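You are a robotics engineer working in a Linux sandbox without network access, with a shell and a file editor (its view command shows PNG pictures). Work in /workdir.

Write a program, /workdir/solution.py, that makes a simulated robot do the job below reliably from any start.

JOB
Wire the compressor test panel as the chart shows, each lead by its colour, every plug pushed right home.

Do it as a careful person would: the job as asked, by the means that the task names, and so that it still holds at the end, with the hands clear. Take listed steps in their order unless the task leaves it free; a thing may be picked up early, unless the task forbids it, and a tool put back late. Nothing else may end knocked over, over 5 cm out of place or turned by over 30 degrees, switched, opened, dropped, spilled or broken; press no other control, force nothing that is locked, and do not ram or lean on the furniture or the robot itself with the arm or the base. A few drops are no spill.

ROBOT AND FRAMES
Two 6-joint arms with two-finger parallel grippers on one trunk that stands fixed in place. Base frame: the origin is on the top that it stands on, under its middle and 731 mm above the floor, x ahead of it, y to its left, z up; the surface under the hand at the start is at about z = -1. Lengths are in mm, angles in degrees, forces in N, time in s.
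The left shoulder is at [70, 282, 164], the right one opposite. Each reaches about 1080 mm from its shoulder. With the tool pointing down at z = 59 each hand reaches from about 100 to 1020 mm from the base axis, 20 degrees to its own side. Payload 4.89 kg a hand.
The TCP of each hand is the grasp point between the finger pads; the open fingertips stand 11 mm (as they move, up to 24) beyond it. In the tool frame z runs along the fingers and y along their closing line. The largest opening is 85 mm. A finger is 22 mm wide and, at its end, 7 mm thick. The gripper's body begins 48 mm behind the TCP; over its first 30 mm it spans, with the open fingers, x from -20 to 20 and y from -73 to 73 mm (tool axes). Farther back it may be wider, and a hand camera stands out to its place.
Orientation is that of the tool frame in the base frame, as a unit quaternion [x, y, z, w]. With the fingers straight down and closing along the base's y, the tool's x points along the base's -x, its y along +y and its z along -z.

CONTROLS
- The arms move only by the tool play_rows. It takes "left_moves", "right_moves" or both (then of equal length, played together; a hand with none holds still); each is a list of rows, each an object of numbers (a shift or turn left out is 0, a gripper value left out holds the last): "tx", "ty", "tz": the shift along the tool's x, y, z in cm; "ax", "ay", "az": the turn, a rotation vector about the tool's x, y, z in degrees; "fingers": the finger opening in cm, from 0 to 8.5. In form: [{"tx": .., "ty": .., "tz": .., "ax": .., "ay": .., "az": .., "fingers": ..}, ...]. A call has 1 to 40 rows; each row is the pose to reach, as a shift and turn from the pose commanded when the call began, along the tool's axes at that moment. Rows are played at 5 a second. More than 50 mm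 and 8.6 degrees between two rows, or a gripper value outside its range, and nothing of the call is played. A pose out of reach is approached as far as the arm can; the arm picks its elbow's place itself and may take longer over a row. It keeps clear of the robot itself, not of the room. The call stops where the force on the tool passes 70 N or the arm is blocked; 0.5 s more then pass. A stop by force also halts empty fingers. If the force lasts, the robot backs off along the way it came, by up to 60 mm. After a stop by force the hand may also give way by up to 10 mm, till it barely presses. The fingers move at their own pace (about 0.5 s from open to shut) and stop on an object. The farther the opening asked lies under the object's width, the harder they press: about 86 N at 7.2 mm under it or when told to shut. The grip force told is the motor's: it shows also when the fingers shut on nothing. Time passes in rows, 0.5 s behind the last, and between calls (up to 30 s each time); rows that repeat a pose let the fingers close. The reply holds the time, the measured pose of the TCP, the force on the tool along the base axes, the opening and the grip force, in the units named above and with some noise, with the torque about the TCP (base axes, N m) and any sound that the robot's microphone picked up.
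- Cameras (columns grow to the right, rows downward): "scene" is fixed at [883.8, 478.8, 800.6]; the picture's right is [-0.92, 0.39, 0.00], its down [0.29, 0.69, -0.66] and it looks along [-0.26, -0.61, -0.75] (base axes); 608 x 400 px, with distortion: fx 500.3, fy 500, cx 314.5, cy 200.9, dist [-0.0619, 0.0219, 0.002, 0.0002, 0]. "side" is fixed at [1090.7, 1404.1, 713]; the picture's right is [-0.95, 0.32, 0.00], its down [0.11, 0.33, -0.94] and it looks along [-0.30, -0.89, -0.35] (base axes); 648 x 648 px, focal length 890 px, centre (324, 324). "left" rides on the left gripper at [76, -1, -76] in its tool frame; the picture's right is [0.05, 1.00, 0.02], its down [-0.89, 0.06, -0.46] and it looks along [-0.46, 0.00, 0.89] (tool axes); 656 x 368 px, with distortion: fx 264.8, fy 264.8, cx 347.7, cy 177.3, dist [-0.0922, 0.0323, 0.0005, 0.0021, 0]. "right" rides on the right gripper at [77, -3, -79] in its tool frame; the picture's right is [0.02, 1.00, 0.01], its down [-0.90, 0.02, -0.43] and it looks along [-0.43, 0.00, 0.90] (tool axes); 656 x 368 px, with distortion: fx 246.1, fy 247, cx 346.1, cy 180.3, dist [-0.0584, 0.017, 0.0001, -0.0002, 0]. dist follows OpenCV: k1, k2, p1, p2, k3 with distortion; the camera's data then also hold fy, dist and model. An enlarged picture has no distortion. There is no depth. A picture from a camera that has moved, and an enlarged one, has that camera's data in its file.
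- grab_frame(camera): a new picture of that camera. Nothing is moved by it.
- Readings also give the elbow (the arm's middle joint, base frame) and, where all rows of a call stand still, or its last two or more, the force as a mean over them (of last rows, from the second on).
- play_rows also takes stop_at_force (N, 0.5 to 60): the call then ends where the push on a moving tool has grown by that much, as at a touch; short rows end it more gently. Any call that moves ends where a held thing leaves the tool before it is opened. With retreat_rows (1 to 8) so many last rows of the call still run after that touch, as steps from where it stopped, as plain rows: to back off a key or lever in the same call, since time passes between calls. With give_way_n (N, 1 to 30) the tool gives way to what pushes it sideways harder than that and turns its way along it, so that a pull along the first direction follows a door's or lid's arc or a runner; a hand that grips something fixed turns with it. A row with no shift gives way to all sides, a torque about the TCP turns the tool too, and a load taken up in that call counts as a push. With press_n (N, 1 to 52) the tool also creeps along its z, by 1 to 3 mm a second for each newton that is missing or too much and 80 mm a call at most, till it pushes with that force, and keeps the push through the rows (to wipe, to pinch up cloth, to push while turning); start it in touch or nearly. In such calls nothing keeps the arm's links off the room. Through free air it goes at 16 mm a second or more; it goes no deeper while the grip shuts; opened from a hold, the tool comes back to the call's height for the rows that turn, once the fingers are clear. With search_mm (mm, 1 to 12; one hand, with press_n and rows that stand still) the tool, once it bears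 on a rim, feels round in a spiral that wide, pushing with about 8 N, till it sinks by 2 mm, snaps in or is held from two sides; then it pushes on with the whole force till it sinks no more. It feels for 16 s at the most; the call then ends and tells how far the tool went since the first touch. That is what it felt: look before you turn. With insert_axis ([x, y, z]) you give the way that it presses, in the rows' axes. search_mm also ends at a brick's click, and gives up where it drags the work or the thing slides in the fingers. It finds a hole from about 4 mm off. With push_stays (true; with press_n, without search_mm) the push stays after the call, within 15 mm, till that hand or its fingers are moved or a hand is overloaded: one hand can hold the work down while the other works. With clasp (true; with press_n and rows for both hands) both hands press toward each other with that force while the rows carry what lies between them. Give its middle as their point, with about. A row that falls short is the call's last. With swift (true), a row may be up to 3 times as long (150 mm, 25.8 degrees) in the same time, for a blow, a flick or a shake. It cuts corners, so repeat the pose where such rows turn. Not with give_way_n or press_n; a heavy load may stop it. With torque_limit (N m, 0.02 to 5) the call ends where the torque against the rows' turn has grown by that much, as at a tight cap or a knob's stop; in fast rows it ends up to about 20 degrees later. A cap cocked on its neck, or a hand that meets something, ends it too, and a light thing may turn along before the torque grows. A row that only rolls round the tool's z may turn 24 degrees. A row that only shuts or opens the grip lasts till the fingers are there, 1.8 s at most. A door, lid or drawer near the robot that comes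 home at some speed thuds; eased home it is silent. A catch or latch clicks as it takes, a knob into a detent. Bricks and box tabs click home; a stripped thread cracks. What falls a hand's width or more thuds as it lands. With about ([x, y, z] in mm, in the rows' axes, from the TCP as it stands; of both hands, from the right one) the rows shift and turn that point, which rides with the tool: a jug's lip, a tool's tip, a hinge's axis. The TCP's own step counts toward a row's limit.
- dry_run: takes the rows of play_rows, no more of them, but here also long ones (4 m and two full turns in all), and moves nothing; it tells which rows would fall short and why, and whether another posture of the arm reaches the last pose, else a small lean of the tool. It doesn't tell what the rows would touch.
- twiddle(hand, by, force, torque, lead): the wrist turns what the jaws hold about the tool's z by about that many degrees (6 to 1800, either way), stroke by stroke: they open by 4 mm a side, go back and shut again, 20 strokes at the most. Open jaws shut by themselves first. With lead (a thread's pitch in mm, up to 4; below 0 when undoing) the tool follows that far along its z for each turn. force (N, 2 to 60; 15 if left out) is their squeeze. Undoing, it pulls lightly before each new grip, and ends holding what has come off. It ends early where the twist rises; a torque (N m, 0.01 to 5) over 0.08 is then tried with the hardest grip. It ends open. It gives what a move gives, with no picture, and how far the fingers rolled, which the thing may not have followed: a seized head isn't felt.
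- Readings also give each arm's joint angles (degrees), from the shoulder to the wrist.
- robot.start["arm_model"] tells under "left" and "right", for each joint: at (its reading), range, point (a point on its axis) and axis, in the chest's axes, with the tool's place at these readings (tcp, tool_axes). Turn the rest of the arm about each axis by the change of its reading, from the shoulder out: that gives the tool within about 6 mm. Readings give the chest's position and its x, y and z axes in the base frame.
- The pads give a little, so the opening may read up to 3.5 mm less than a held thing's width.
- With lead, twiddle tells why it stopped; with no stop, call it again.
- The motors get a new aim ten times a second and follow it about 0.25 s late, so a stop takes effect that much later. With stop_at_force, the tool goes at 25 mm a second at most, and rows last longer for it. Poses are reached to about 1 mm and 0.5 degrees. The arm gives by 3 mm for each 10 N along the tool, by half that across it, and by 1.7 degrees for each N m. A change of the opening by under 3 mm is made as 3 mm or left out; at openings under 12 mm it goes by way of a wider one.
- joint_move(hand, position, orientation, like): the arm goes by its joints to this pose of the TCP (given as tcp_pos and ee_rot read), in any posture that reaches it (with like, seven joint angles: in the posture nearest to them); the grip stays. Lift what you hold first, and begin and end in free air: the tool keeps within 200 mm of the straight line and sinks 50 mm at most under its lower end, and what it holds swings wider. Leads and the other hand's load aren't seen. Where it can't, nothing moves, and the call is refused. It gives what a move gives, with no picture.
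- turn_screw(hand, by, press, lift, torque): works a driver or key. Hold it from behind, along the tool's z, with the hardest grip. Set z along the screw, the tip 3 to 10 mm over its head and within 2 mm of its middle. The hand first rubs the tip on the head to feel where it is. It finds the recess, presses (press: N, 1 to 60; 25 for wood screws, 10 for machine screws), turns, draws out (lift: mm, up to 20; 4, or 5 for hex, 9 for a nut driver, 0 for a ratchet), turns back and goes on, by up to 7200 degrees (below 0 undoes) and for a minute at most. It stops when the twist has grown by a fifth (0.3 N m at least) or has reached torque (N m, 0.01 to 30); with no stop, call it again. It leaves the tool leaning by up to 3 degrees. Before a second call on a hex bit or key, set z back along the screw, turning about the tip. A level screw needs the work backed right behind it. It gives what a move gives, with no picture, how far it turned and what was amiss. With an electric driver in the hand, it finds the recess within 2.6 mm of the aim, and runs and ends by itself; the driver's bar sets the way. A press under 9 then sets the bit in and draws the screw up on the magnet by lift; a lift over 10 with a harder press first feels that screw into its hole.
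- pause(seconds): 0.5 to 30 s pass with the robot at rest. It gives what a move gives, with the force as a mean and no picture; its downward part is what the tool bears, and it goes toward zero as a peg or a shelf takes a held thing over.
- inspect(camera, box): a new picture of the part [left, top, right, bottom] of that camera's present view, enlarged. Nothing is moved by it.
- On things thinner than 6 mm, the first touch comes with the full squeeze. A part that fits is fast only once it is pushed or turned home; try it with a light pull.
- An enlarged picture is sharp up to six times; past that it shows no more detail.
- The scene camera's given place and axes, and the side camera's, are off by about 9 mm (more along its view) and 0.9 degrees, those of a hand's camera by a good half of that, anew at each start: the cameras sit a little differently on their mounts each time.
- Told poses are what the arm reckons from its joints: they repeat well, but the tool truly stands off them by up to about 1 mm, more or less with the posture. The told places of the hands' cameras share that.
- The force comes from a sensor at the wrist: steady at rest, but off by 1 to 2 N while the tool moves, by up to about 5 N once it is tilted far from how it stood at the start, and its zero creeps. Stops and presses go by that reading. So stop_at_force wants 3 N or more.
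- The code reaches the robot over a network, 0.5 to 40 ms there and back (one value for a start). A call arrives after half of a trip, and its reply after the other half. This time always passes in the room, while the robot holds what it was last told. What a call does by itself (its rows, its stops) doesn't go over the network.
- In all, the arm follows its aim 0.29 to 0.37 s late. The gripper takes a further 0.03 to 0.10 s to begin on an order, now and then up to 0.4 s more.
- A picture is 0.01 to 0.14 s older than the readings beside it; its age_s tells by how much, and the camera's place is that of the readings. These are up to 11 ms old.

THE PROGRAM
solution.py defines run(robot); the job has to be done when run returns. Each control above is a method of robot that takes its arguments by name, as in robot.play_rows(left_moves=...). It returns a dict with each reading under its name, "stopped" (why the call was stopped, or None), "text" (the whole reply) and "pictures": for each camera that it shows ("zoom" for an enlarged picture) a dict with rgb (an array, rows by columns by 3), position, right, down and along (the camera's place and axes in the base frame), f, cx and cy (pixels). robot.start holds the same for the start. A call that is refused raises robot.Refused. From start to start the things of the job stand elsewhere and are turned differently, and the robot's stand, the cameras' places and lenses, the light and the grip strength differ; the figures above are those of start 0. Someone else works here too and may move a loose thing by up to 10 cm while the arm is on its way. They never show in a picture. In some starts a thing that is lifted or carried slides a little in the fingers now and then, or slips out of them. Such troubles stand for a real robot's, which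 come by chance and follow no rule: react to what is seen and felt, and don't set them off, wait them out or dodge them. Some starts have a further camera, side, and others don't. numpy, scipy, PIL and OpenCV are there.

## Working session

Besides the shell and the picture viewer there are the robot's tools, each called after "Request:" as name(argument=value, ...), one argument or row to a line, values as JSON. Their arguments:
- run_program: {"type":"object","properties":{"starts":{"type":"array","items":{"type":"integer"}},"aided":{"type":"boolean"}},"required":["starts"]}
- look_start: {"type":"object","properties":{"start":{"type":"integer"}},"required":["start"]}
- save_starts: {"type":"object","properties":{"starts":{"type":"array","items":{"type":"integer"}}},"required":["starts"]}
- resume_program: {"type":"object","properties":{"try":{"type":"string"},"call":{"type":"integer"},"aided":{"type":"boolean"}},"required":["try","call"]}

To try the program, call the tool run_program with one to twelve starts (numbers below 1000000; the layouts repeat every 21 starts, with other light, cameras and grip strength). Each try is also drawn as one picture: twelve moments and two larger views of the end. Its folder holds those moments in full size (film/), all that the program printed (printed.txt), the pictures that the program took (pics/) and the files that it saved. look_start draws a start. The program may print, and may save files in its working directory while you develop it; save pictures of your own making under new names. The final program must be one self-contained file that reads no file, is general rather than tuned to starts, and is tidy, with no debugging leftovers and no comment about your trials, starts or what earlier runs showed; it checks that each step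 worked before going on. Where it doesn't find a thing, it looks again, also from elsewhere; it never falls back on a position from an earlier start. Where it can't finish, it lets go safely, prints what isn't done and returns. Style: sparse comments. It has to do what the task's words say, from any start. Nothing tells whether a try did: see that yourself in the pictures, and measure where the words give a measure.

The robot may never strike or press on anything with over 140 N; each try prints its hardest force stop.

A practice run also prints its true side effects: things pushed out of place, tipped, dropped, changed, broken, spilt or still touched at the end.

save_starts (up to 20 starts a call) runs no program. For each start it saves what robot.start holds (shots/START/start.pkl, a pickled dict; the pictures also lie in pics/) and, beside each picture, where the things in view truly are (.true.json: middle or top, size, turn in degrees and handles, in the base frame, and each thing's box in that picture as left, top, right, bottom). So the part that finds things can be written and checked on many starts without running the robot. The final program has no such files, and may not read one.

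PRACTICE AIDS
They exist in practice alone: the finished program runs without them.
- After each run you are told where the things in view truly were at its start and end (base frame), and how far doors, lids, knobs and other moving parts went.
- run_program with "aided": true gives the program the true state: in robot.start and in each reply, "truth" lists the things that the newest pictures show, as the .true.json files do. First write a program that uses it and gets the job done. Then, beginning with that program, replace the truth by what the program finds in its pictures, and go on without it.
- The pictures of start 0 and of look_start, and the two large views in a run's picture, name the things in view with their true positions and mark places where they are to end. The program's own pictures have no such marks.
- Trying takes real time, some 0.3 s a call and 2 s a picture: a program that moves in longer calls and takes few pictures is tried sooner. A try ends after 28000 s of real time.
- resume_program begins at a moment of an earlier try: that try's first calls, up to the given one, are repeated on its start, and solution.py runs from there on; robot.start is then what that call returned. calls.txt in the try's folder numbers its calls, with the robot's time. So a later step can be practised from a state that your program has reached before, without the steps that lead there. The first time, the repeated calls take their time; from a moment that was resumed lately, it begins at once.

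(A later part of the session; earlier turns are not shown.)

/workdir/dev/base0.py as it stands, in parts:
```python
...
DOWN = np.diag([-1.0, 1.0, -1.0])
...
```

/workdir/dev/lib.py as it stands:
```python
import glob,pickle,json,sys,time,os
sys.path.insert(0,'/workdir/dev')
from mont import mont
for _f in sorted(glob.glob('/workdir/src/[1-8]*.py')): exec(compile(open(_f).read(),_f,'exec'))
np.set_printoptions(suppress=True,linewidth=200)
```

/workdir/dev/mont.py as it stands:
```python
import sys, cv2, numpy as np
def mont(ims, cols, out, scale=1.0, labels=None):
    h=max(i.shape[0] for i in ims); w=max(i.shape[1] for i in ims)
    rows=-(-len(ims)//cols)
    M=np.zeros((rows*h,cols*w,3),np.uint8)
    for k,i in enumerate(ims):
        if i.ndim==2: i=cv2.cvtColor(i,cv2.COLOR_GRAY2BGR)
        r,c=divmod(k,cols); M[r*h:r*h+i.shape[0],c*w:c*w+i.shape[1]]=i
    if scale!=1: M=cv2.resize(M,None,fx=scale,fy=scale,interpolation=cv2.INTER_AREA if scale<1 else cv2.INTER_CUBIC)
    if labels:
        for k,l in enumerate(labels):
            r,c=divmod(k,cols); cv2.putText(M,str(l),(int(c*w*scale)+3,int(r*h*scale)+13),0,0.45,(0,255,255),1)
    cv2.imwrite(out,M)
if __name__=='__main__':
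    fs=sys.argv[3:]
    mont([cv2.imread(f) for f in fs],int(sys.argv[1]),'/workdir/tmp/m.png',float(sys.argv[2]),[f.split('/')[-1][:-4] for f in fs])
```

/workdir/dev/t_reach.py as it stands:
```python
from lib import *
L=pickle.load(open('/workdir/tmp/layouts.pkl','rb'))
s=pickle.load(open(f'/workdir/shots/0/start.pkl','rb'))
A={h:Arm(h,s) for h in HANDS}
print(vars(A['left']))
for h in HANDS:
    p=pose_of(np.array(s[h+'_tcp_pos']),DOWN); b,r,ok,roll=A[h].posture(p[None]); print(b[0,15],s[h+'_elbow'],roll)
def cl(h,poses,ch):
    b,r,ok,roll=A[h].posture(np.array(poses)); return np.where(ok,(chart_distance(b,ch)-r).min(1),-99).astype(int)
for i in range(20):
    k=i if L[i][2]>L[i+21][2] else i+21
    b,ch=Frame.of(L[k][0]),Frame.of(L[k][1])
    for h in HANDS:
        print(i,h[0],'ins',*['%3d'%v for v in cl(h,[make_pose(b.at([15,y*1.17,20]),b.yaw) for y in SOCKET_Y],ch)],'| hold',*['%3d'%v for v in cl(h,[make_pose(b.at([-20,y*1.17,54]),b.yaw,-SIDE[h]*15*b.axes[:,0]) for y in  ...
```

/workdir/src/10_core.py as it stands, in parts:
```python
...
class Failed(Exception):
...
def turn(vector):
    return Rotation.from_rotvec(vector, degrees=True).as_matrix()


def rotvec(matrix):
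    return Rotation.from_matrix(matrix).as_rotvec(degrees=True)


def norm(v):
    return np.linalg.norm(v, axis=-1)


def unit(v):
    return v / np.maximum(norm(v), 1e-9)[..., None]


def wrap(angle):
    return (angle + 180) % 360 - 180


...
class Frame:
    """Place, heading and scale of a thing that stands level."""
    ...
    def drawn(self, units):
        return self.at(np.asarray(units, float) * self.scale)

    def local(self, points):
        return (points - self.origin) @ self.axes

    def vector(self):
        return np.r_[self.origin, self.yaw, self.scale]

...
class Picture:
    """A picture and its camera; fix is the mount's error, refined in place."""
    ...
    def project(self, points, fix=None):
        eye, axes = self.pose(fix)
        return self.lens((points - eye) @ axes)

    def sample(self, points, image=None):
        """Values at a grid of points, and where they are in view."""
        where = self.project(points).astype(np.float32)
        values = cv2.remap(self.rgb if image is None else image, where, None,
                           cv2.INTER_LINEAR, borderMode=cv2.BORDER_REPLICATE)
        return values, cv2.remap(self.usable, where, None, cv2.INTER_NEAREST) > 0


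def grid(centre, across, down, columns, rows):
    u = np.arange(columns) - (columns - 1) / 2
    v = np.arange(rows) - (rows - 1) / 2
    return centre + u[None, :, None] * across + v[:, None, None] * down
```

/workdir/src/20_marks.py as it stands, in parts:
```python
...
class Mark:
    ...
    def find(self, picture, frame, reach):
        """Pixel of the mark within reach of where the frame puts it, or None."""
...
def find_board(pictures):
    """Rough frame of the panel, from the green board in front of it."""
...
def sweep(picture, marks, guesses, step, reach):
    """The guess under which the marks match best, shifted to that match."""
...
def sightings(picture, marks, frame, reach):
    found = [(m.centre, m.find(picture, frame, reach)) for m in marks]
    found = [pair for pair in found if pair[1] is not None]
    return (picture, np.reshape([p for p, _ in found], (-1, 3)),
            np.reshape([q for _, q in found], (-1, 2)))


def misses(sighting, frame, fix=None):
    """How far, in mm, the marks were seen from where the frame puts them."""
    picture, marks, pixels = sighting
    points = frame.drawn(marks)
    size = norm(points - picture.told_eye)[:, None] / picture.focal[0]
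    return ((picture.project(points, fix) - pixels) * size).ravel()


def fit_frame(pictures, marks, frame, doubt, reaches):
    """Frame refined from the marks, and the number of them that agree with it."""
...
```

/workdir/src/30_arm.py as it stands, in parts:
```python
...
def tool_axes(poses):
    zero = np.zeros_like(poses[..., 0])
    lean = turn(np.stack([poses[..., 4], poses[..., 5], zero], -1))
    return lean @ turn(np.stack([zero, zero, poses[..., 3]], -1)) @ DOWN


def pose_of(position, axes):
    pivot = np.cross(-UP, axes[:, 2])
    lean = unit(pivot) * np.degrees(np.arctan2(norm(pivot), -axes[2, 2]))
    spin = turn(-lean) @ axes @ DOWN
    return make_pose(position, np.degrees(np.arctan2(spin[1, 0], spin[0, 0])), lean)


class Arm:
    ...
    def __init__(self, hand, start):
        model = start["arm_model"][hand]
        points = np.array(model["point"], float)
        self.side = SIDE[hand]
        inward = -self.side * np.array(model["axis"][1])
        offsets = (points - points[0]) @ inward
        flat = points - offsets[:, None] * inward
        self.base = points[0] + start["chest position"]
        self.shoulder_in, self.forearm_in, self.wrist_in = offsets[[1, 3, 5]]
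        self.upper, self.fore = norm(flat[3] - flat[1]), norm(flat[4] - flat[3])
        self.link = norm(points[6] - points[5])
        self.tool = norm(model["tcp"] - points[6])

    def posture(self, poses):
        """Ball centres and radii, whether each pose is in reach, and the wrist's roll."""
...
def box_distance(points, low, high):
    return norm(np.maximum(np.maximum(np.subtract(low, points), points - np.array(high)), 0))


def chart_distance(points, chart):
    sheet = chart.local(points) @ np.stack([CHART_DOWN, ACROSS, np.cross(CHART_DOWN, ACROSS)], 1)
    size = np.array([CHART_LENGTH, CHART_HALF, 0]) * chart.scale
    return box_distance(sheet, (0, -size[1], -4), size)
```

```bash
cd /workdir; python3 - <<'EOF'
s=open('src/30_arm.py').read()
s=s.replace('''self.link = norm(points[6] - points[5])
        self.tool = norm(model["tcp"] - points[6])''','''self.link, self.tool = np.abs(np.array(model["axis"][5:7]) @ (model["tcp"] - points[5]))''')
open('src/30_arm.py','w').write(s)
EOF
cd dev; python3 t_reach.py | tail -42
```

```text
[133.20532706 418.19388899 582.79280824] [133.2, 418.0, 583.1] [-4.09499153]
[ 171.10541871 -411.6889732   574.27473847] [171.0, -412.0, 574.0] [-0.66412235]
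0 l ins  93  93  93  93  93  93  93  93  93  93 | hold  77  77  77  79 | pick  34  63  85  97 104 106 102
0 r ins  93  93  93  93  93  93  93  93  93  93 | hold  77  77  77  77 | pick  78  87  92  93  89  76  48
1 l ins  75  75  75  75  75  75  75  75  75  76 | hold  59  59  59  65 | pick  10  67 105 131 143 143 159
1 r ins  75  75  75  75  75  75  75  75  75  76 | hold  59  59  59  59 | pick  59  71  81  87  87  82  69
2 l ins 108 105 102  98  95  92  87  84  81  92 | hold  87  77  66  88 | pick  30  73 103 123 135 139 140
2 r ins  97 102 102  98  95  92  87  84  81  92 | hold  91  80  70  69 | pick  51  61  68  70  68  58  34
3 l ins  91 103 114 128 134 140 145 148 149 137 | hold 103 125 146 127 | pick  46  78 102 118 129 131 117
3 r ins 109 115 121 130 136 140 142 141 138 134 | hold  96 117 139 154 | pick  78  86  93  94  92  81  61
4 l ins 105 116 110 100  94  88  79  73  67  59 | hold  96  75  53  46 | pick  12  52  79  98 111 118 118
4 r ins  45  50  55  60  63  63  64  63  63  59 | hold  56  73  61  45 | pick   0  11  18  22  25  21   9
5 l ins  75  75  75  75  75  75  75  75  75  75 | hold  59  59  59  59 | pick 145 143 143 143 143 143 146
5 r ins  49  59  69  75  75  75  75  75  75  75 | hold  49  59  59  59 | pick  17  35  51  67  81  88  93
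6 l ins  76  79  82  87  90  93  98 101 104 108 | hold  65  76  86  95 | pick 137 144 152 159 167 174 186
6 r ins  58  67  76  87  90  93  98 101 104 108 | hold  61  72  83  90 | pick  22  37  53  66  74  79  77
7 l ins  29  41  51  66  73  79  87  89  90  92 | hold  71  77  77  77 | pick -44  -4  22  41  54  58  60
7 r ins 102  94  93  93  93  93  93  93  93  93 | hold  83  77  77  77 | pick  60  71  81  88  89  86  75
8 l ins 126 123 120 115 112 109 104 101  98  97 | hold 105  94  83  86 | pick 199 191 184 177 169 163 182
8 r ins  55  64  73  87  95 102 104 101  98  97 | hold  57  91  87  80 | pick  18  35  51  66  77  85  88
9 l ins 110 116 110 100  94  88  79  73  67  68 | hold  96  75  53  60 | pick -16  63 111 144 140 133 161
9 r ins  46  54  61  69  73  77  79  73  67  68 | hold  52  78  61  47 | pick   1  17  31  40  45  47  43
10 l ins  83  98  92  83  77  71  61  55  49  40 | hold  79  57  36  20 | pick -17  53  98 129 123 108 104
10 r ins  98  98  92  83  77  71  61  55  49  40 | hold  87  65  44  28 | pick  52  67  82  93 100 103 100
11 l ins  76  79  82  87  90  93  98 101 104 108 | hold  65  76  86  95 | pick  -5  63 105 133 151 161 166
11 r ins  68  76  82  87  90  93  98 101 104 107 | hold  61  72  83  90 | pick  24  42  56  64  69  67  60
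12 l ins  66  87 101 115 112 109 104 101  98  94 | hold 105  94  83  76 | pick -99  -5  47  76  98 112 120
12 r ins  -9   0   7  18  23  28  33  35  35  36 | hold  -3  27  44  48 | pick -40 -34 -17  -7  -1   3   1
13 l ins  75  95 110 111 111 111 111 111 111 111 | hold  95  95  95  95 | pick -99  17  68 101 122 136 143
13 r ins  -1   7  15  25  30  34  39  42  44  44 | hold   0  32  48  54 | pick -43 -28 -11   2   9  11  11
14 l ins  72  73  73  73  73  72  67  63  59  51 | hold  82  84  69  50 | pick  18  29  34  31  26  17   5
14 r ins  94  97 100 104 107 110 109 100  90  73 | hold  79  89 100 108 | pick  96  93  86  73  52  23 -20
15 l ins  80 105 102  98  95  92  87  84  81  76 | hold  87  77  66  58 | pick -99  12  76 103 121 134 138
15 r ins   6  15  22  32  37  42  47  47  48  47 | hold  10  42  57  60 | pick -31 -19  -4   6  10  13  12
16 l ins  89  88  85  80  77  74  69  66  63  58 | hold  70  59  48  40 | pick -22  43  86 115 134 127 129
16 r ins  91  88  85  80  77  74  69  66  63  58 | hold  74  63  52  44 | pick  50  64  75  84  86  84  76
17 l ins  48  58  67  75  75  75  75  75  75  75 | hold  60  59  59  59 | pick -99   5  29  45  58  63  64
17 r ins  96  81  75  75  75  75  75  75  75  75 | hold  76  59  59  59 | pick  58  69  77  83  84  81  72
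18 l ins 128 128 128 128 128 128 128 128 129 140 | hold 112 112 112 134 | pick 196 196 196 196 196 200 -99
18 r ins  22  31  40  54  62  69  77  82  86  90 | hold  25  59  87  99 | pick -10   5  19  33  44  49  51
19 l ins  92  93  93  93  93  93  93  93  93  93 | hold  77  77  77  78 | pick -99  33  94 133 159 161 170
19 r ins  67  76  83  93  93  93  93  93  93  93 | hold  71  77  77  77 | pick  25  42  55  65  69  70  63
```

```bash
cd /workdir/dev
cat > t_plugs.py <<'EOF'
from lib import *
L=pickle.load(open('/workdir/tmp/layouts.pkl','rb'))
allp=[]
for i in L:
    th={}
    for c in ['scene','side','left','right']:
        for x in json.load(open(f'/workdir/shots/{i}/pics/000_{c}.true.json'))['things']: th[(x['name'],tuple(x['centre']))]=x
    b=Frame.of(L[i][0])
    P=[(x['name'][:3],*b.local(np.array(x['centre']))[:2].round().astype(int).tolist(),int(x['yaw']-90-b.yaw),x['tilt']) for k,x in th.items() if 'plug' in k[0]]
    allp+=P
    if i in (0,21,12,33,13,34,15,36): print(i,[x['size'][2] for k,x in th.items() if 'plug' in k[0]][0],P)
for c in ('red','blu','whi','bla','yel'):
    a=np.array([p[1:] for p in allp if p[0]==c]); print(c,len(a),a.min(0),np.median(a,0),a.max(0))
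EOF
python3 t_plugs.py
```

```text
0 44.0 [('bla', 20, 72, 8, 90), ('bla', 22, 112, 7, 90), ('red', 86, -171, -26, 82), ('red', 24, -196, -1, 90), ('yel', 25, 145, -5, 90), ('yel', 41, 178, -35, 90), ('blu', 42, -174, -22, 82), ('blu', 28, -123, 20, 90), ('whi', 20, -31, -36, 90), ('whi', 72, -7, -40, 90)]
12 42.0 [('bla', 93, 30, 9, 90), ('bla', 120, 89, -8, 90), ('red', 63, -206, -37, 89), ('red', 32, -218, -47, 90), ('yel', 43, 158, -22, 90), ('yel', 78, 164, -13, 90), ('blu', 60, -112, 5, 90), ('blu', 65, -90, 0, 90), ('whi', 68, -62, 2, 90), ('whi', 129, 19, -5, 90)]
13 41.0 [('bla', 95, 58, -16, 90), ('bla', 99, 112, 31, 90), ('red', 47, -193, -9, 90), ('red', 63, -172, 3, 90), ('yel', 54, 145, 5, 90), ('yel', 109, 178, -14, 90), ('blu', 58, -99, -8, 90), ('blu', 64, -78, 3, 90), ('whi', 42, 8, -34, 90), ('whi', 66, 17, -1, 90)]
15 47.0 [('bla', 69, 45, -18, 90), ('bla', 76, 124, -49, 90), ('red', 82, -223, -32, 90), ('red', 32, -156, -20, 90), ('yel', 25, 138, -36, 90), ('yel', 45, 177, 2, 90), ('blu', 106, -98, -8, 90), ('blu', 75, -80, 37, 90), ('whi', 33, -18, -22, 90), ('whi', 34, 59, 4, 90)]
21 44.0 [('bla', 38, 60, 7, 90), ('bla', 40, 100, 6, 90), ('red', 106, -185, -22, 94), ('red', 43, -209, 6, 90), ('yel', 43, 133, -5, 90), ('yel', 59, 166, -35, 90), ('blu', 62, -186, -24, 87), ('blu', 47, -135, 20, 90), ('whi', 40, -42, -37, 90), ('whi', 89, -18, -38, 90)]
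33 42.0 [('bla', 93, 36, 7, 90), ('bla', 120, 95, -9, 90), ('red', 62, -200, -38, 89), ('red', 30, -212, -44, 90), ('yel', 44, 163, -22, 90), ('yel', 78, 170, -14, 90), ('blu', 59, -106, 3, 90), ('blu', 65, -85, 0, 90), ('whi', 68, -55, 2, 90), ('whi', 128, 26, -7, 90)]
34 41.0 [('bla', 107, 52, -16, 90), ('bla', 109, 106, 29, 90), ('red', 59, -199, -9, 90), ('red', 75, -178, 3, 90), ('yel', 66, 139, 4, 90), ('yel', 120, 173, -12, 90), ('blu', 70, -105, -8, 90), ('blu', 76, -84, 3, 90), ('whi', 54, 2, -33, 90), ('whi', 78, 11, -1, 90)]
36 47.0 [('bla', 76, 34, -22, 90), ('bla', 83, 113, -54, 90), ('red', 97, -234, -44, 90), ('red', 38, -168, -22, 90), ('yel', 31, 126, -38, 90), ('yel', 52, 165, 5, 90), ('blu', 113, -110, -10, 90), ('blu', 81, -92, 40, 90), ('whi', 40, -31, -23, 90), ('whi', 40, 47, 9, 90)]
red 80 [  14 -247  -73   82] [  69. -192.   -8.   90.] [ 139 -124   38   94]
blu 80 [  24 -186  -55   82] [  69.5 -106.5    3.    90. ] [131 -56  65  90]
whi 80 [ 20 -83 -52  88] [67.  1.  0. 90.] [132  93  50  90]
bla 80 [ 20  26 -54  90] [89.5 93.  -0.5 90. ] [143 151  43  90]
yel 80 [  25   84 -302   87] [ 78.  177.   -5.5  90. ] [129 236  55  93]
```

```bash
cd /workdir; grep touch runs/004_start0/printed.txt | cut -c100-700; cat > src/40_rig.py <<'EOF'


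# ----------------------------------------------------------------- motion

def stepped(start, waypoints, stride=45.0, spin=7.5):
    """Poses from start through the waypoints, no more than a row apart."""
    poses = [np.empty((0, 6))]
    for a, b in zip([start, *waypoints], waypoints):
        change = b - a
        count = max(1, int(np.ceil(max(norm(change[:3]) / stride, norm(change[3:]) / spin))))
        while True:
            leg = a + np.linspace(0, 1, count + 1)[:, None] * change
            axes = tool_axes(leg)
            if norm(rotvec(axes[1:] @ axes[:-1].transpose(0, 2, 1))).max() < 8.3:
                break
            count += 1
        poses.append(leg[1:])
    return np.concatenate(poses)


def padded(poses, before, total):
    return np.pad(poses, ((before, total - before - len(poses)), (0, 0)), mode="edge")


class Rig:
    """The robot, its cameras and the things that its arms must keep off."""

    def __init__(self, robot):
        self.robot, self.state = robot, robot.start
        self.arms = {hand: Arm(hand, robot.start) for hand in HANDS}
        self.fix = {camera: np.zeros(6) for camera in robot.start["pictures"]}
        self.first = {camera: Picture(data, camera, self.fix[camera])
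                      for camera, data in robot.start["pictures"].items()}
        self.fixed_cameras = [camera for camera in self.first if camera not in HANDS]
        self.aim = {hand: self.measured(hand) for hand in HANDS}
        self.mount = {}
        for hand in HANDS:
            axes, picture = tool_axes(self.aim[hand]), self.first[hand]
            self.mount[hand] = ((picture.told_eye - self.aim[hand][:3]) @ axes, axes.T @ picture.told_axes)
        self.panel = self.chart = None
        self.sounds = []

    def unwound(self, hand, poses):
        """The poses with their yaw counted the way the wrist can turn."""
        result = np.array(poses, float).reshape(-1, 6)
        roll = self.arms[hand].posture(result)[3]
        result[:, 3] = roll + wrap(result[:, 3] - roll)
        return result.reshape(np.shape(poses))

    def measured(self, hand):
        axes = Rotation.from_quat(self.state[hand + "_ee_rot"]).as_matrix()
        return self.unwound(hand, pose_of(self.state[hand + "_tcp_pos"], axes))

    def force(self, hand):
        return np.array(self.state[hand + "_ft_force"], float)

    def opening(self, hand):
        return self.state[hand + "_gripper_width"]

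    def room(self, hand, poses):
        """Clearance of the arm from chart, panel and table; below 0 out of reach."""
        balls, radii, reachable, roll = self.arms[hand].posture(np.atleast_2d(poses))
        gap = chart_distance(balls, self.chart) - radii
        local, s = self.panel.local(balls), self.panel.scale
        near = np.minimum(box_distance(local, np.array([-66, -165, -60]) * s, (0, 165 * s, PANEL_TOP * s)),
                          local[..., 2] - PANEL_FOOT * s) - radii + 20
        near[:, -len(HAND_BALLS):2 - len(HAND_BALLS)] = np.inf
        return np.where(reachable & (np.abs(roll) < 170), np.minimum(gap, near).min(1), -500.0)

    def apart(self, hand, poses, other_poses):
        """Clearance between the arms, pose by pose."""
        a, ra = self.arms[hand].posture(np.atleast_2d(poses))[:2]
        b, rb = self.arms[OTHER[hand]].posture(np.atleast_2d(other_poses))[:2]
        squared = (np.sum(a * a, 2)[:, :, None] + np.sum(b * b, 2)[:, None]
                   - 2 * a @ b.transpose(0, 2, 1))
        return (np.sqrt(np.maximum(squared, 0)) - ra[:, None] - rb).min((1, 2))

    def choose(self, hand, poses, costs, others=(), least=10.0):
        """Index and cost of the cheapest pose that leaves room, or (None, inf)."""
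        poses = np.array(poses)
        gap = self.room(hand, poses)
        for other in others:
            left = gap > least
            if left.any():
                gap[left] = np.minimum(gap[left], self.apart(hand, poses[left], other) - 8)
        total = np.where(gap > least, costs + np.maximum(40 - gap, 0) ** 2 / 10, np.inf)
        best = int(np.argmin(total))
        return (best if np.isfinite(total[best]) else None), total[best]

    def play(self, rows, fingers=None, **options):
        """Play one pose a row for each hand; returns why it stopped, or None."""
        count = max(len(poses) for poses in rows.values())
        rows = {hand: padded(np.array(poses), 0, count) for hand, poses in rows.items()}
        swing = max(norm(poses[:, 3:] - self.aim[hand][3:]).max() for hand, poses in rows.items())
        chunk = 40 if swing < 150 else 20
        for first in range(0, count, chunk):
            moves = {}
            for hand, poses in rows.items():
                part, axes = poses[first:first + chunk], tool_axes(self.aim[hand])
                values = np.c_[(part[:, :3] - self.aim[hand][:3]) @ axes / 10,
                               rotvec(axes.T @ tool_axes(part))]
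                grip = {"fingers": float(fingers[hand]) / 10} if hand in (fingers or {}) else {}
                moves[hand + "_moves"] = [dict(zip(("tx", "ty", "tz", "ax", "ay", "az"), row), **grip)
                                          for row in values.round(4).tolist()]
            self.state = self.robot.play_rows(**moves, **options)
            self.sounds += [line for line in self.state["text"].splitlines() if line.startswith("heard")]
            stopped = self.state["stopped"]
            for hand, poses in rows.items():
                self.track(hand, poses[first:first + chunk][-1], stopped or "press_n" in options)
            if stopped:
                return stopped
        return None

    def track(self, hand, asked, cut_short):
        measured = self.measured(hand)
        off = measured - asked
        strayed = norm(self.force(hand)) < 3.5 and (norm(off[:3]) > 1.5 or norm(off[3:]) > 0.9)
        self.aim[hand] = measured if cut_short or strayed else asked

    def move(self, hand, *waypoints, fingers=None, stride=45.0, rest=0, **options):
        """Move one hand straight through the waypoints."""
        poses = stepped(self.aim[hand], self.unwound(hand, waypoints), stride)
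        return self.play({hand: padded(poses, 0, len(poses) + rest)},
                         None if fingers is None else {hand: fingers}, **options)

    def detour(self, hand, waypoints):
        """Rows through the waypoints, bent round whatever is in the way."""
        poses = [self.aim[hand][None]]
        for goal in self.unwound(hand, waypoints):
            here = poses[-1][-1]
            enough = min(15.0, self.room(hand, [here, goal]).min() - 3)
            best = (-np.inf, None)
            for dx, dz in ((0, 0), (0, 60), (50, 30), (-50, 60), (0, 130), (100, 80), (-100, 130)):
                via = [(here + goal) / 2 + [dx, 0, dz, 0, 0, 0]] if dz else []
                leg = stepped(here, [*via, goal])
                gap = self.room(hand, leg).min()
                if gap > best[0]:
                    best = (gap, leg)
                if gap >= enough:
                    break
            if best[0] < min(3.0, enough):
                raise Failed(f"no free way for the {hand} arm")
            poses.append(best[1])
        return np.concatenate(poses)

    def travel(self, ways, fingers=None, rest=1, **options):
        """Move one or both hands through free air, timed so that they keep apart."""
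        left, right = (self.detour(hand, ways[hand]) if hand in ways else self.aim[hand][None]
                       for hand in HANDS)
        enough = min(20.0, self.apart("left", left[[0, -1]], right[[0, -1]]).min() - 5)
        for delay in sorted(range(1 - len(left), len(right)), key=abs):
            total = max(len(left) + max(delay, 0), len(right) + max(-delay, 0)) + rest
            rows = {"left": padded(left, max(delay, 0), total)[1:],
                    "right": padded(right, max(-delay, 0), total)[1:]}
            if self.apart("left", rows["left"], rows["right"]).min() >= enough:
                return self.play({hand: rows[hand] for hand in ways}, fingers, **options)
        raise Failed("the arms are in each other's way")

    def camera_pose(self, hand, eye, target, yaw):
        """Tool pose that puts the hand's camera at eye, with target above the fingers."""
        offset, mount = self.mount[hand]
        level = rot("z", yaw) @ DOWN
        sight = level @ mount @ unit(np.array([0, -0.15, 1.0]))
        axes = Rotation.align_vectors([unit(target - eye)], [sight])[0].as_matrix() @ level
        return pose_of(eye - axes @ offset, axes)

    def shoot(self, camera, points=None):
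        """A new picture, enlarged to the points if they are given and in view."""
        box = None if points is None else self.box_round(camera, np.array(points))
        if box is None:
            data = self.robot.grab_frame(camera=camera)["pictures"][camera]
        else:
            data = self.robot.inspect(camera=camera, box=box)["pictures"]["zoom"]
        picture = Picture(data, camera, self.fix[camera])
        if camera in HANDS:
            self.mask_fingers(picture)
        return picture

    def box_round(self, camera, points):
        lens = self.first[camera]
        eye, axes = lens.told_eye, lens.told_axes
        if camera in HANDS:
            pose = self.measured(camera)
            offset, mount = self.mount[camera]
            axes = tool_axes(pose) @ mount
            eye = pose[:3] + tool_axes(pose) @ offset + axes @ self.fix[camera][:3]
        pixels = np.clip(lens.lens((points - eye) @ axes), 0, lens.size)
        low, high = pixels.min(0), pixels.max(0)
        if np.any(high - low < 4):
            return None
        half = lens.size * np.clip(np.max((high - low) / lens.size), 1 / 6, 1) / 2
        middle = np.clip((low + high) / 2, half, lens.size - half)
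        return [int(v) for v in (*(middle - half), *(middle + half))]

    def mask_fingers(self, picture):
        pose, inner = self.measured(picture.camera), self.opening(picture.camera) / 2 - 4
        tip = FINGERTIP + 4 - 13 * (self.opening(picture.camera) / 85) ** 3
        for side in (-1, 1):
            for outline in ([(inner, tip), (inner + 24, tip), (inner + 24, -20), (inner, -20)],
                            [(inner - 5, -8), (inner + 30, -8), (85, -50), (0, -50)]):
                corners = np.array([(x, side * y, z) for x in (-17, 17) for y, z in outline])
                pixels = picture.project(pose[:3] + corners @ tool_axes(pose).T)
                cv2.fillConvexPoly(picture.usable, cv2.convexHull(pixels.astype(np.int32)), 0)
EOF
cat > src/60_setup.py <<'EOF'


# ------------------------------------------------------- getting bearings

PANEL_DOUBT = np.array([30, 30, 15, 10, 0.1])
CHART_DOUBT = np.array([40, 40, 10, 10, 0.015])
INKS = np.array([(0.3, 0.3, 0.33), (1.0, 0.38, 0.38), (1.05, 1.02, 0.6),
                 (0.38, 0.6, 1.1), (1.03, 1.03, 1.13)])


def chart_corners(chart):
    return chart.drawn([ACROSS * y + CHART_DOWN * v for y in (-220, 220) for v in (-5, 150)])


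def panel_corners(panel, low, high):
    return panel.drawn([(x, y, z) for x, z in ((-40, PANEL_TOP), (5, -12)) for y in (low, high)])


def locate_chart(pictures, panel):
    guesses = [Frame(panel.at([x, 0, 215]), panel.yaw + yaw)
               for x in range(-420, -140, 25) for yaw in range(-24, 25, 6)]
    _, chart = max((sweep(p, CHART_LABELS, guesses, 2.5, (220, 35)) for p in pictures),
                   key=lambda match: match[0])
    fits = [fit_frame([p], CHART_LABELS, chart, CHART_DOUBT, (22, 8)) for p in pictures]
    chart, agreeing = max(fits, key=lambda fit: fit[1])
    return chart if agreeing >= 6 else None


def locate_panel(pictures, guess, scales):
    guesses = [Frame(guess.origin, guess.yaw + yaw, scale)
               for yaw in np.arange(-15, 15.1, 1.5) for scale in scales]
    score, panel = max((sweep(p, PANEL_LABELS, guesses, 1.3, (110, 100)) for p in pictures),
                       key=lambda match: match[0])
    return panel if score > 0.25 else None


def read_chart(pictures, chart):
    """The colour of the wire that leaves each terminal, or None if unsure."""
    samples = [[] for _ in TERMINALS]
    for picture in pictures:
        frame, agreeing = fit_frame([picture], CHART_LABELS, chart, CHART_DOUBT, (22, 6))
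        if agreeing < 6:
            continue
        for label, inks in zip(CHART_LABELS[-len(TERMINALS):], samples):
            below = frame.drawn(label.centre + CHART_DOWN * 47)
            strip, seen = picture.sample(grid(below, frame.axes @ ACROSS, frame.axes @ CHART_DOWN, 31, 15))
            if seen.all() and label.find(picture, frame, 3) is not None:
                profile = np.median(strip, 0)
                paper = np.median(np.r_[profile[:7], profile[-7:]], 0)
                inks.append(profile[14:17].mean(0) / (paper + 1))
    if not all(samples):
        return None
    distance = norm(np.array([np.median(inks, 0) for inks in samples])[:, None] - INKS)
    nearest = distance.argmin(1)
    if np.any(np.bincount(nearest, minlength=len(COLOURS)) != 2):
        return None
    return [COLOURS[k] for k in nearest]


def calibrate(rig, pictures):
    """Fit the panel's frame and both camera mounts to pictures from several sides."""
    prior = np.r_[rig.panel.vector(), np.zeros(12)]
    doubt = np.r_[PANEL_DOUBT, np.tile([4, 4, 4, 0.5, 0.5, 0.5], 2)]
    part = {"left": slice(5, 11), "right": slice(11, 17)}
    for marks, reach in ((PANEL_LABELS, 14), (PANEL_LABELS + SOCKETS, 5)):
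        seen = [sightings(picture, marks, rig.panel, reach) for picture in pictures]

        def residuals(v):
            frame = Frame.of(v[:5])
            return np.concatenate([misses(s, frame, v[part[s[0].camera]]) / 0.4 for s in seen]
                                  + [(v - prior) / doubt])

        start = np.r_[rig.panel.vector(), rig.fix["left"], rig.fix["right"]]
        fit = least_squares(residuals, start, loss="soft_l1", x_scale=doubt)
        rig.panel = Frame.of(fit.x[:5])
        for hand in HANDS:
            rig.fix[hand][:] = fit.x[part[hand]]
    agrees = norm(fit.fun[:-len(prior)].reshape(-1, 2)) < 4
    marks = np.concatenate([s[1] for s in seen])[agrees]
    return len(np.unique(marks[marks[:, 2] == 0, 1])) >= 6 and agrees.mean() > 0.7


def take_posts(rig, posts, fingers=None):
    """Bring both cameras near (eye, target, yaw), given in the panel's frame for the left one."""
    chosen = {}
    shifts = np.array(list(itertools.product((0, -40, -80, -130, 50), (0, -40, 40, 90, -90),
                                             (0, 50, 100), (0, 25, -25))))
    for hand in ("right", "left"):
        mirror = np.array([1, SIDE[hand], 1])
        eye, target, yaw = posts
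        poses = [rig.camera_pose(hand, rig.panel.at((eye + shift[:3]) * mirror),
                                 rig.panel.at((target + shift[1] * ACROSS / 2) * mirror),
                                 rig.panel.yaw + SIDE[hand] * (yaw + shift[3])) for shift in shifts]
        best, _ = rig.choose(hand, poses, norm(shifts * [0.3, 0.3, 0.3, 2]), chosen.values(), 22)
        if best is None:
            raise Failed(f"no place to look from for the {hand} hand")
        chosen[hand] = poses[best]
    rig.travel({hand: [pose] for hand, pose in chosen.items()}, fingers, rest=2)
EOF
cat > dev/main_survey.py <<'EOF'

import pickle, time
def pk(p): return dict(vars(p), rgb=cv2.imencode('.png', p.rgb.astype(np.uint8))[1], usable=cv2.imencode('.png', p.usable)[1])
def run(robot):
    rig = Rig(robot); t0 = time.time(); out = open('log.txt', 'w'); D = {}
    def log(*a): print(rig.state['time'], round(time.time() - t0), *a, file=out, flush=True)
    np.set_printoptions(suppress=True, precision=2, linewidth=200)
    rig.panel = find_board([rig.first['scene']]); log(rig.panel.vector())
    rows = {h: stepped(rig.aim[h], [rig.aim[h] + [0, 0, max(400 - rig.aim[h][2], 0), 0, 0, 0]]) for h in HANDS}
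    log(rig.play(rows, {h: 0 for h in HANDS}))
    guess = Frame(rig.panel.at([-270, 0, 215]), rig.panel.yaw, 1.5)
    cp = [rig.shoot('scene', chart_corners(guess))]
    rig.chart = locate_chart(cp, rig.panel)
    log('chart', rig.chart and rig.chart.vector())
    found = rig.chart is not None
    if not found: rig.chart = Frame(guess.origin, guess.yaw, 1.1)
    top = ((50, 110, 290), (60, 60, -35), 0)
    take_posts(rig, top); log(rig.state['stopped'], rig.aim)
    wide = [rig.shoot(h) for h in HANDS]
    rig.panel = locate_panel(wide, rig.panel, np.arange(1.0, 1.36, 0.02)); log(rig.panel.vector())
    cal = []
    def zooms():
        for h in HANDS:
            for lo, hi in ((15, 175), (-100, 40)):
                cal.append(rig.shoot(h, panel_corners(rig.panel, SIDE[h] * lo, SIDE[h] * hi)))
    zooms()
    sur = [rig.shoot(h, rig.panel.at([(x, SIDE[h] * y, -35) for x in (-5, 190) for y in ys])) for h in HANDS for ys in ((-40, 310), (-280, 60))]
    cp.append(rig.shoot('scene', chart_corners(rig.chart if found else guess)))
    if not found:
        rig.chart = locate_chart(cp[-1:], rig.panel) or rig.chart; log('chart', rig.chart.vector())
    take_posts(rig, ((70, 260, 190), (-10, 90, 20), -65)); log(rig.state['stopped'], rig.aim); zooms()
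    take_posts(rig, ((170, 170, 170), (-20, 80, 20), -155), {h: 85 for h in HANDS}); log(rig.state['stopped'], rig.aim); zooms()
    cp += [rig.shoot(h, chart_corners(rig.chart if found else guess)) for h in HANDS]
    t = time.process_time(); ok = calibrate(rig, cal); log('cal', ok, rig.panel.vector(), rig.fix, time.process_time() - t)
    ch = locate_chart(cp[-2:], rig.panel); log('chart', ch and ch.vector())
    wires = read_chart(cp, ch or rig.chart); log(wires)
    pickle.dump(dict(wide=[pk(p) for p in wide], cal=[pk(p) for p in cal], sur=[pk(p) for p in sur], cp=[pk(p) for p in cp], panel=rig.panel.vector(), chart=(ch or rig.chart).vector(), fix=rig.fix), open('d.pkl', 'wb'))
    print(ok, wires == ['black', 'red', 'yellow', 'black', 'red', 'blue', 'yellow', 'blue', 'white', 'white'])
EOF
cat > dev/fake.py <<'EOF'
from lib import *
L=pickle.load(open('/workdir/tmp/layouts.pkl','rb'))
class Fake:
    class Refused(Exception): pass
    def __init__(s,i):
        s.start=pickle.load(open(f'/workdir/shots/{i}/start.pkl','rb')); s.st=dict(s.start); s.t=0
    def play_rows(s,**k):
        st=dict(s.st)
        for h in HANDS:
            if h+'_moves' in k:
                r=k[h+'_moves'][-1]; R=Rotation.from_quat(st[h+'_ee_rot']).as_matrix(); n=len(k[h+'_moves'])
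                st[h+'_tcp_pos']=st[h+'_tcp_pos']+R@[r['tx'],r['ty'],r['tz']]*10
                st[h+'_ee_rot']=Rotation.from_matrix(R@turn([r['ax'],r['ay'],r['az']])).as_quat()
        s.t+=n*.2+.7; s.st=st; return st
def rig_for(i):
    k=i if L[i][2]>L[i+21][2] else i+21
    r=Rig(Fake(k)); r.panel,r.chart=Frame.of(L[k][0]),Frame.of(L[k][1]); return r
if __name__=='__main__':
  for i in range(20):
    rig=rig_for(i); o=[]; t=time.time()
    rows = {h: stepped(rig.aim[h], [rig.aim[h] + [0, 0, max(400 - rig.aim[h][2], 0), 0, 0, 0]]) for h in HANDS}
    o.append([int(rig.room(h,rows[h]).min()) for h in HANDS]); rig.play(rows)
    try:
      for p in (((50, 110, 290), (60, 60, -35), 0),((70, 260, 190), (-10, 90, 20), -65),((170, 170, 170), (-20, 80, 20), -155),((50, 110, 290), (60, 60, -35), 0)):
        take_posts(rig,p); o.append([int(rig.room(h,rig.aim[h])[0]) for h in HANDS]+[int(rig.apart('left',rig.aim['left'],rig.aim['right'])[0])])
    except Failed as e: o.append(e)
    print(i,*o,round(rig.robot.t,1),round(time.time()-t,1))
EOF
cd dev; python3 fake.py
```

```text
opped in row 14 (left hand): the force on the tool changed by as much as was asked; the commanded pose now lies on the row's line, as far along as the tool got"]
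0 [107, 87] [107, 107, 77] [107, 84, 246] [107, 73, 137] [107, 107, 77] 16.4 0.3
1 [107, 107] [107, 93, 60] [107, 72, 237] [107, 69, 151] [107, 93, 60] 16.2 0.4
2 [107, 85] [107, 72, 69] [107, 59, 242] [107, 56, 146] [107, 72, 69] 16.0 0.3
3 [106, 107] [107, 107, 71] [107, 83, 257] [107, 70, 149] [107, 107, 71] 16.4 0.3
4 [107, 57] [107, 32, 62] [107, 35, 205] [107, 36, 155] [107, 32, 62] 16.4 0.3
5 [107, 33] [107, 60, 62] [107, 37, 201] [107, 58, 117] [107, 60, 62] 16.4 0.3
6 [107, 44] [107, 63, 66] [107, 36, 255] [107, 38, 153] [107, 63, 66] 16.4 0.3
7 [82, 107] [69, 94, 64] [66, 65, 249] [62, 62, 154] [69, 94, 64] 16.0 0.3
8 [107, 50] [107, 57, 75] [107, 40, 244] [107, 44, 98] [107, 57, 75] 16.8 0.3
9 [107, 51] [107, 39, 73] [107, 35, 207] [107, 38, 103] [107, 39, 73] 16.2 0.3
10 [107, 103] [107, 88, 67] [107, 62, 240] [107, 63, 145] [107, 88, 67] 16.6 0.3
11 [107, 53] [107, 65, 68] [107, 31, 249] [107, 35, 150] [107, 65, 68] 16.2 0.3
12 [107, 36] [107, 35, 46] [107, 34, 204] [101, 37, 150] [107, 35, 46] 16.4 0.3
13 [107, 26] [107, 37, 51] [107, 32, 186] [107, 38, 81] [107, 37, 51] 17.6 0.3
14 [54, 107] [36, 104, 71] [42, 105, 211] [37, 95, 109] [36, 104, 71] 17.4 0.3
15 [107, 40] [107, 44, 55] [107, 33, 187] [107, 38, 92] [107, 44, 55] 18.0 0.3
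16 [107, 107] [107, 82, 69] [107, 57, 245] [107, 62, 148] [107, 82, 69] 16.0 0.3
17 [95, 63] [74, 90, 73] [76, 66, 250] [67, 66, 145] [74, 90, 73] 16.4 0.3
18 [107, 5] [107, 37, 77] [107, 36, 172] [107, 42, 109] [107, 37, 77] 17.0 0.3
19 [107, 37] [107, 64, 85] [107, 32, 251] [107, 38, 131] [107, 64, 85] 15.8 0.3
```

```bash
cd /workdir; cat >> src/60_setup.py <<'EOF'


def draw_back(rig):
    """Lift both hands toward their shoulders, which tips the arms away from the work."""
    rows = {}
    for hand in HANDS:
        pose = rig.aim[hand]
        out = pose[:2] - rig.arms[hand].base[:2]
        rise = max(380 - pose[2], 50)
        back = unit(out) * np.clip(norm(out) - 420, 0, 150)
        rows[hand] = stepped(pose, [pose + np.r_[-back * 0.4, rise * 0.8, 0, 0, 0],
                                    pose + np.r_[-back, rise, 0, 0, 0]])
    rig.play(rows)
EOF
python3 - <<'EOF'
s=open('dev/main_survey.py').read()
s=s.replace('''    rows = {h: stepped(rig.aim[h], [rig.aim[h] + [0, 0, max(400 - rig.aim[h][2], 0), 0, 0, 0]]) for h in HANDS}
    log(rig.play(rows, {h: 0 for h in HANDS}))
''','')
s=s.replace('''    found = rig.chart is not None
''','''    if rig.chart is None:
        draw_back(rig); cp.append(rig.shoot('scene', chart_corners(guess))); rig.chart = locate_chart(cp[-1:], rig.panel)
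        log('chart2', rig.chart and rig.chart.vector())
    found = rig.chart is not None
''').replace("take_posts(rig, top);","take_posts(rig, top, {h: 0 for h in HANDS});")
open('dev/main_survey.py','w').write(s)
EOF
cat src/[1-8]*.py dev/main_survey.py > solution.py
```

```text
(no output)
```

Request:
run_program(
  starts=[12],
  aided=true,
)

```text
start 12: the program ran to its end; ended at 15 s after 25 calls; force stops 0; side effects: panel chart is still touched; picture: runs/007_start12/film.png
truly, at the start (base frame, mm): black test lead middle [642.0, -139.0, 8.0]; black bullet plug middle [535.0, -139.0, 11.0], turned 93.0 degrees; black bullet plug middle [568.0, -84.0, 11.0], turned 76.0 degrees; red test lead middle [542.0, -417.0, 8.0]; red bullet plug middle [480.0, -371.0, 11.0], turned 47.0 degrees; red bullet plug middle [448.0, -380.0, 11.0], turned 37.0 degrees; yellow test lead middle [599.0, -52.0, 8.0]; yellow bullet plug middle [498.0, -7.0, 11.0], turned 62.0 degrees; yellow bullet plug middle [534.0, -5.0, 11.0], turned 71.0 degrees; blue test lead middle [582.0, -291.0, 8.0]; blue bullet plug middle [487.0, -277.0, 11.0], turned 89.0 degrees; blue bullet plug middle [494.0, -256.0, 11.0], turned 84.0 degrees; white test lead middle [617.0, -231.0, 8.0]; white bullet plug middle [500.0, -228.0, 11.0], turned 86.0 degrees; white bullet plug middle [569.0, -154.0, 11.0], turned 79.0 degrees; wiring chart middle [215.0, -94.0, 126.0], turned 78.0 degrees
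truly, at the end (base frame, mm): black test lead middle [642.0, -139.0, 8.0]; black bullet plug middle [535.0, -139.0, 11.0], turned 93.0 degrees; black bullet plug middle [568.0, -84.0, 11.0], turned 76.0 degrees; red test lead middle [542.0, -417.0, 8.0]; red bullet plug middle [480.0, -371.0, 11.0], turned 47.0 degrees; red bullet plug middle [448.0, -380.0, 11.0], turned 37.0 degrees; yellow test lead middle [599.0, -52.0, 8.0]; yellow bullet plug middle [498.0, -7.0, 11.0], turned 62.0 degrees; yellow bullet plug middle [534.0, -5.0, 11.0], turned 71.0 degrees; blue test lead middle [582.0, -291.0, 8.0]; blue bullet plug middle [487.0, -277.0, 11.0], turned 89.0 degrees; blue bullet plug middle [494.0, -256.0, 11.0], turned 84.0 degrees; white test lead middle [617.0, -231.0, 8.0]; white bullet plug middle [500.0, -228.0, 11.0], turned 86.0 degrees; white bullet plug middle [569.0, -154.0, 11.0], turned 79.0 degrees; compressor test panel middle [407.0, -173.0, 39.0], turned 84.0 degrees
True False
```

```bash
cd /workdir; cat runs/*_start12/log.txt
```

```text
0.0 0 [ 438.99 -159.5    48.     -6.      1.17]
0.0 1 chart [179.01 -88.36 277.8  -10.05   1.  ]
2.6 4 None {'left': array([552.99, -76.49, 242.59,  -8.49,  -7.9 ,  15.25]), 'right': array([ 481.75, -255.09,  260.11,   -2.74,   11.36,   -0.17])}
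2.6 10 [ 443.5  -173.38   48.     -6.      1.14]
11.2 24 None {'left': array([521.11, -24.41, 199.19, -81.84, -24.63,  30.04]), 'right': array([ 444.22, -246.31,  229.7 ,   63.97,   16.6 ,    7.66])}
14.7 30 None {'left': array([ 526.35,  -58.14,  203.04, -162.06,  -11.72,   36.67]), 'right': array([ 431.63, -258.16,  216.64,  149.7 ,    9.42,   13.74])}
14.7 33 cal True [ 445.08 -177.22   43.51   -6.04    1.14] {'scene': array([0., 0., 0., 0., 0., 0.]), 'right': array([-5.55,  1.07,  3.66,  0.1 ,  0.22, -0.18]), 'left': array([ 1.26, -0.12,  2.44,  0.14,  0.32, -0.48]), 'side': array([0., 0., 0., 0., 0., 0.])} 0.4071712060000001
14.7 33 chart [178.85 -81.51 257.29 -13.23   1.  ]
14.7 34 None
```

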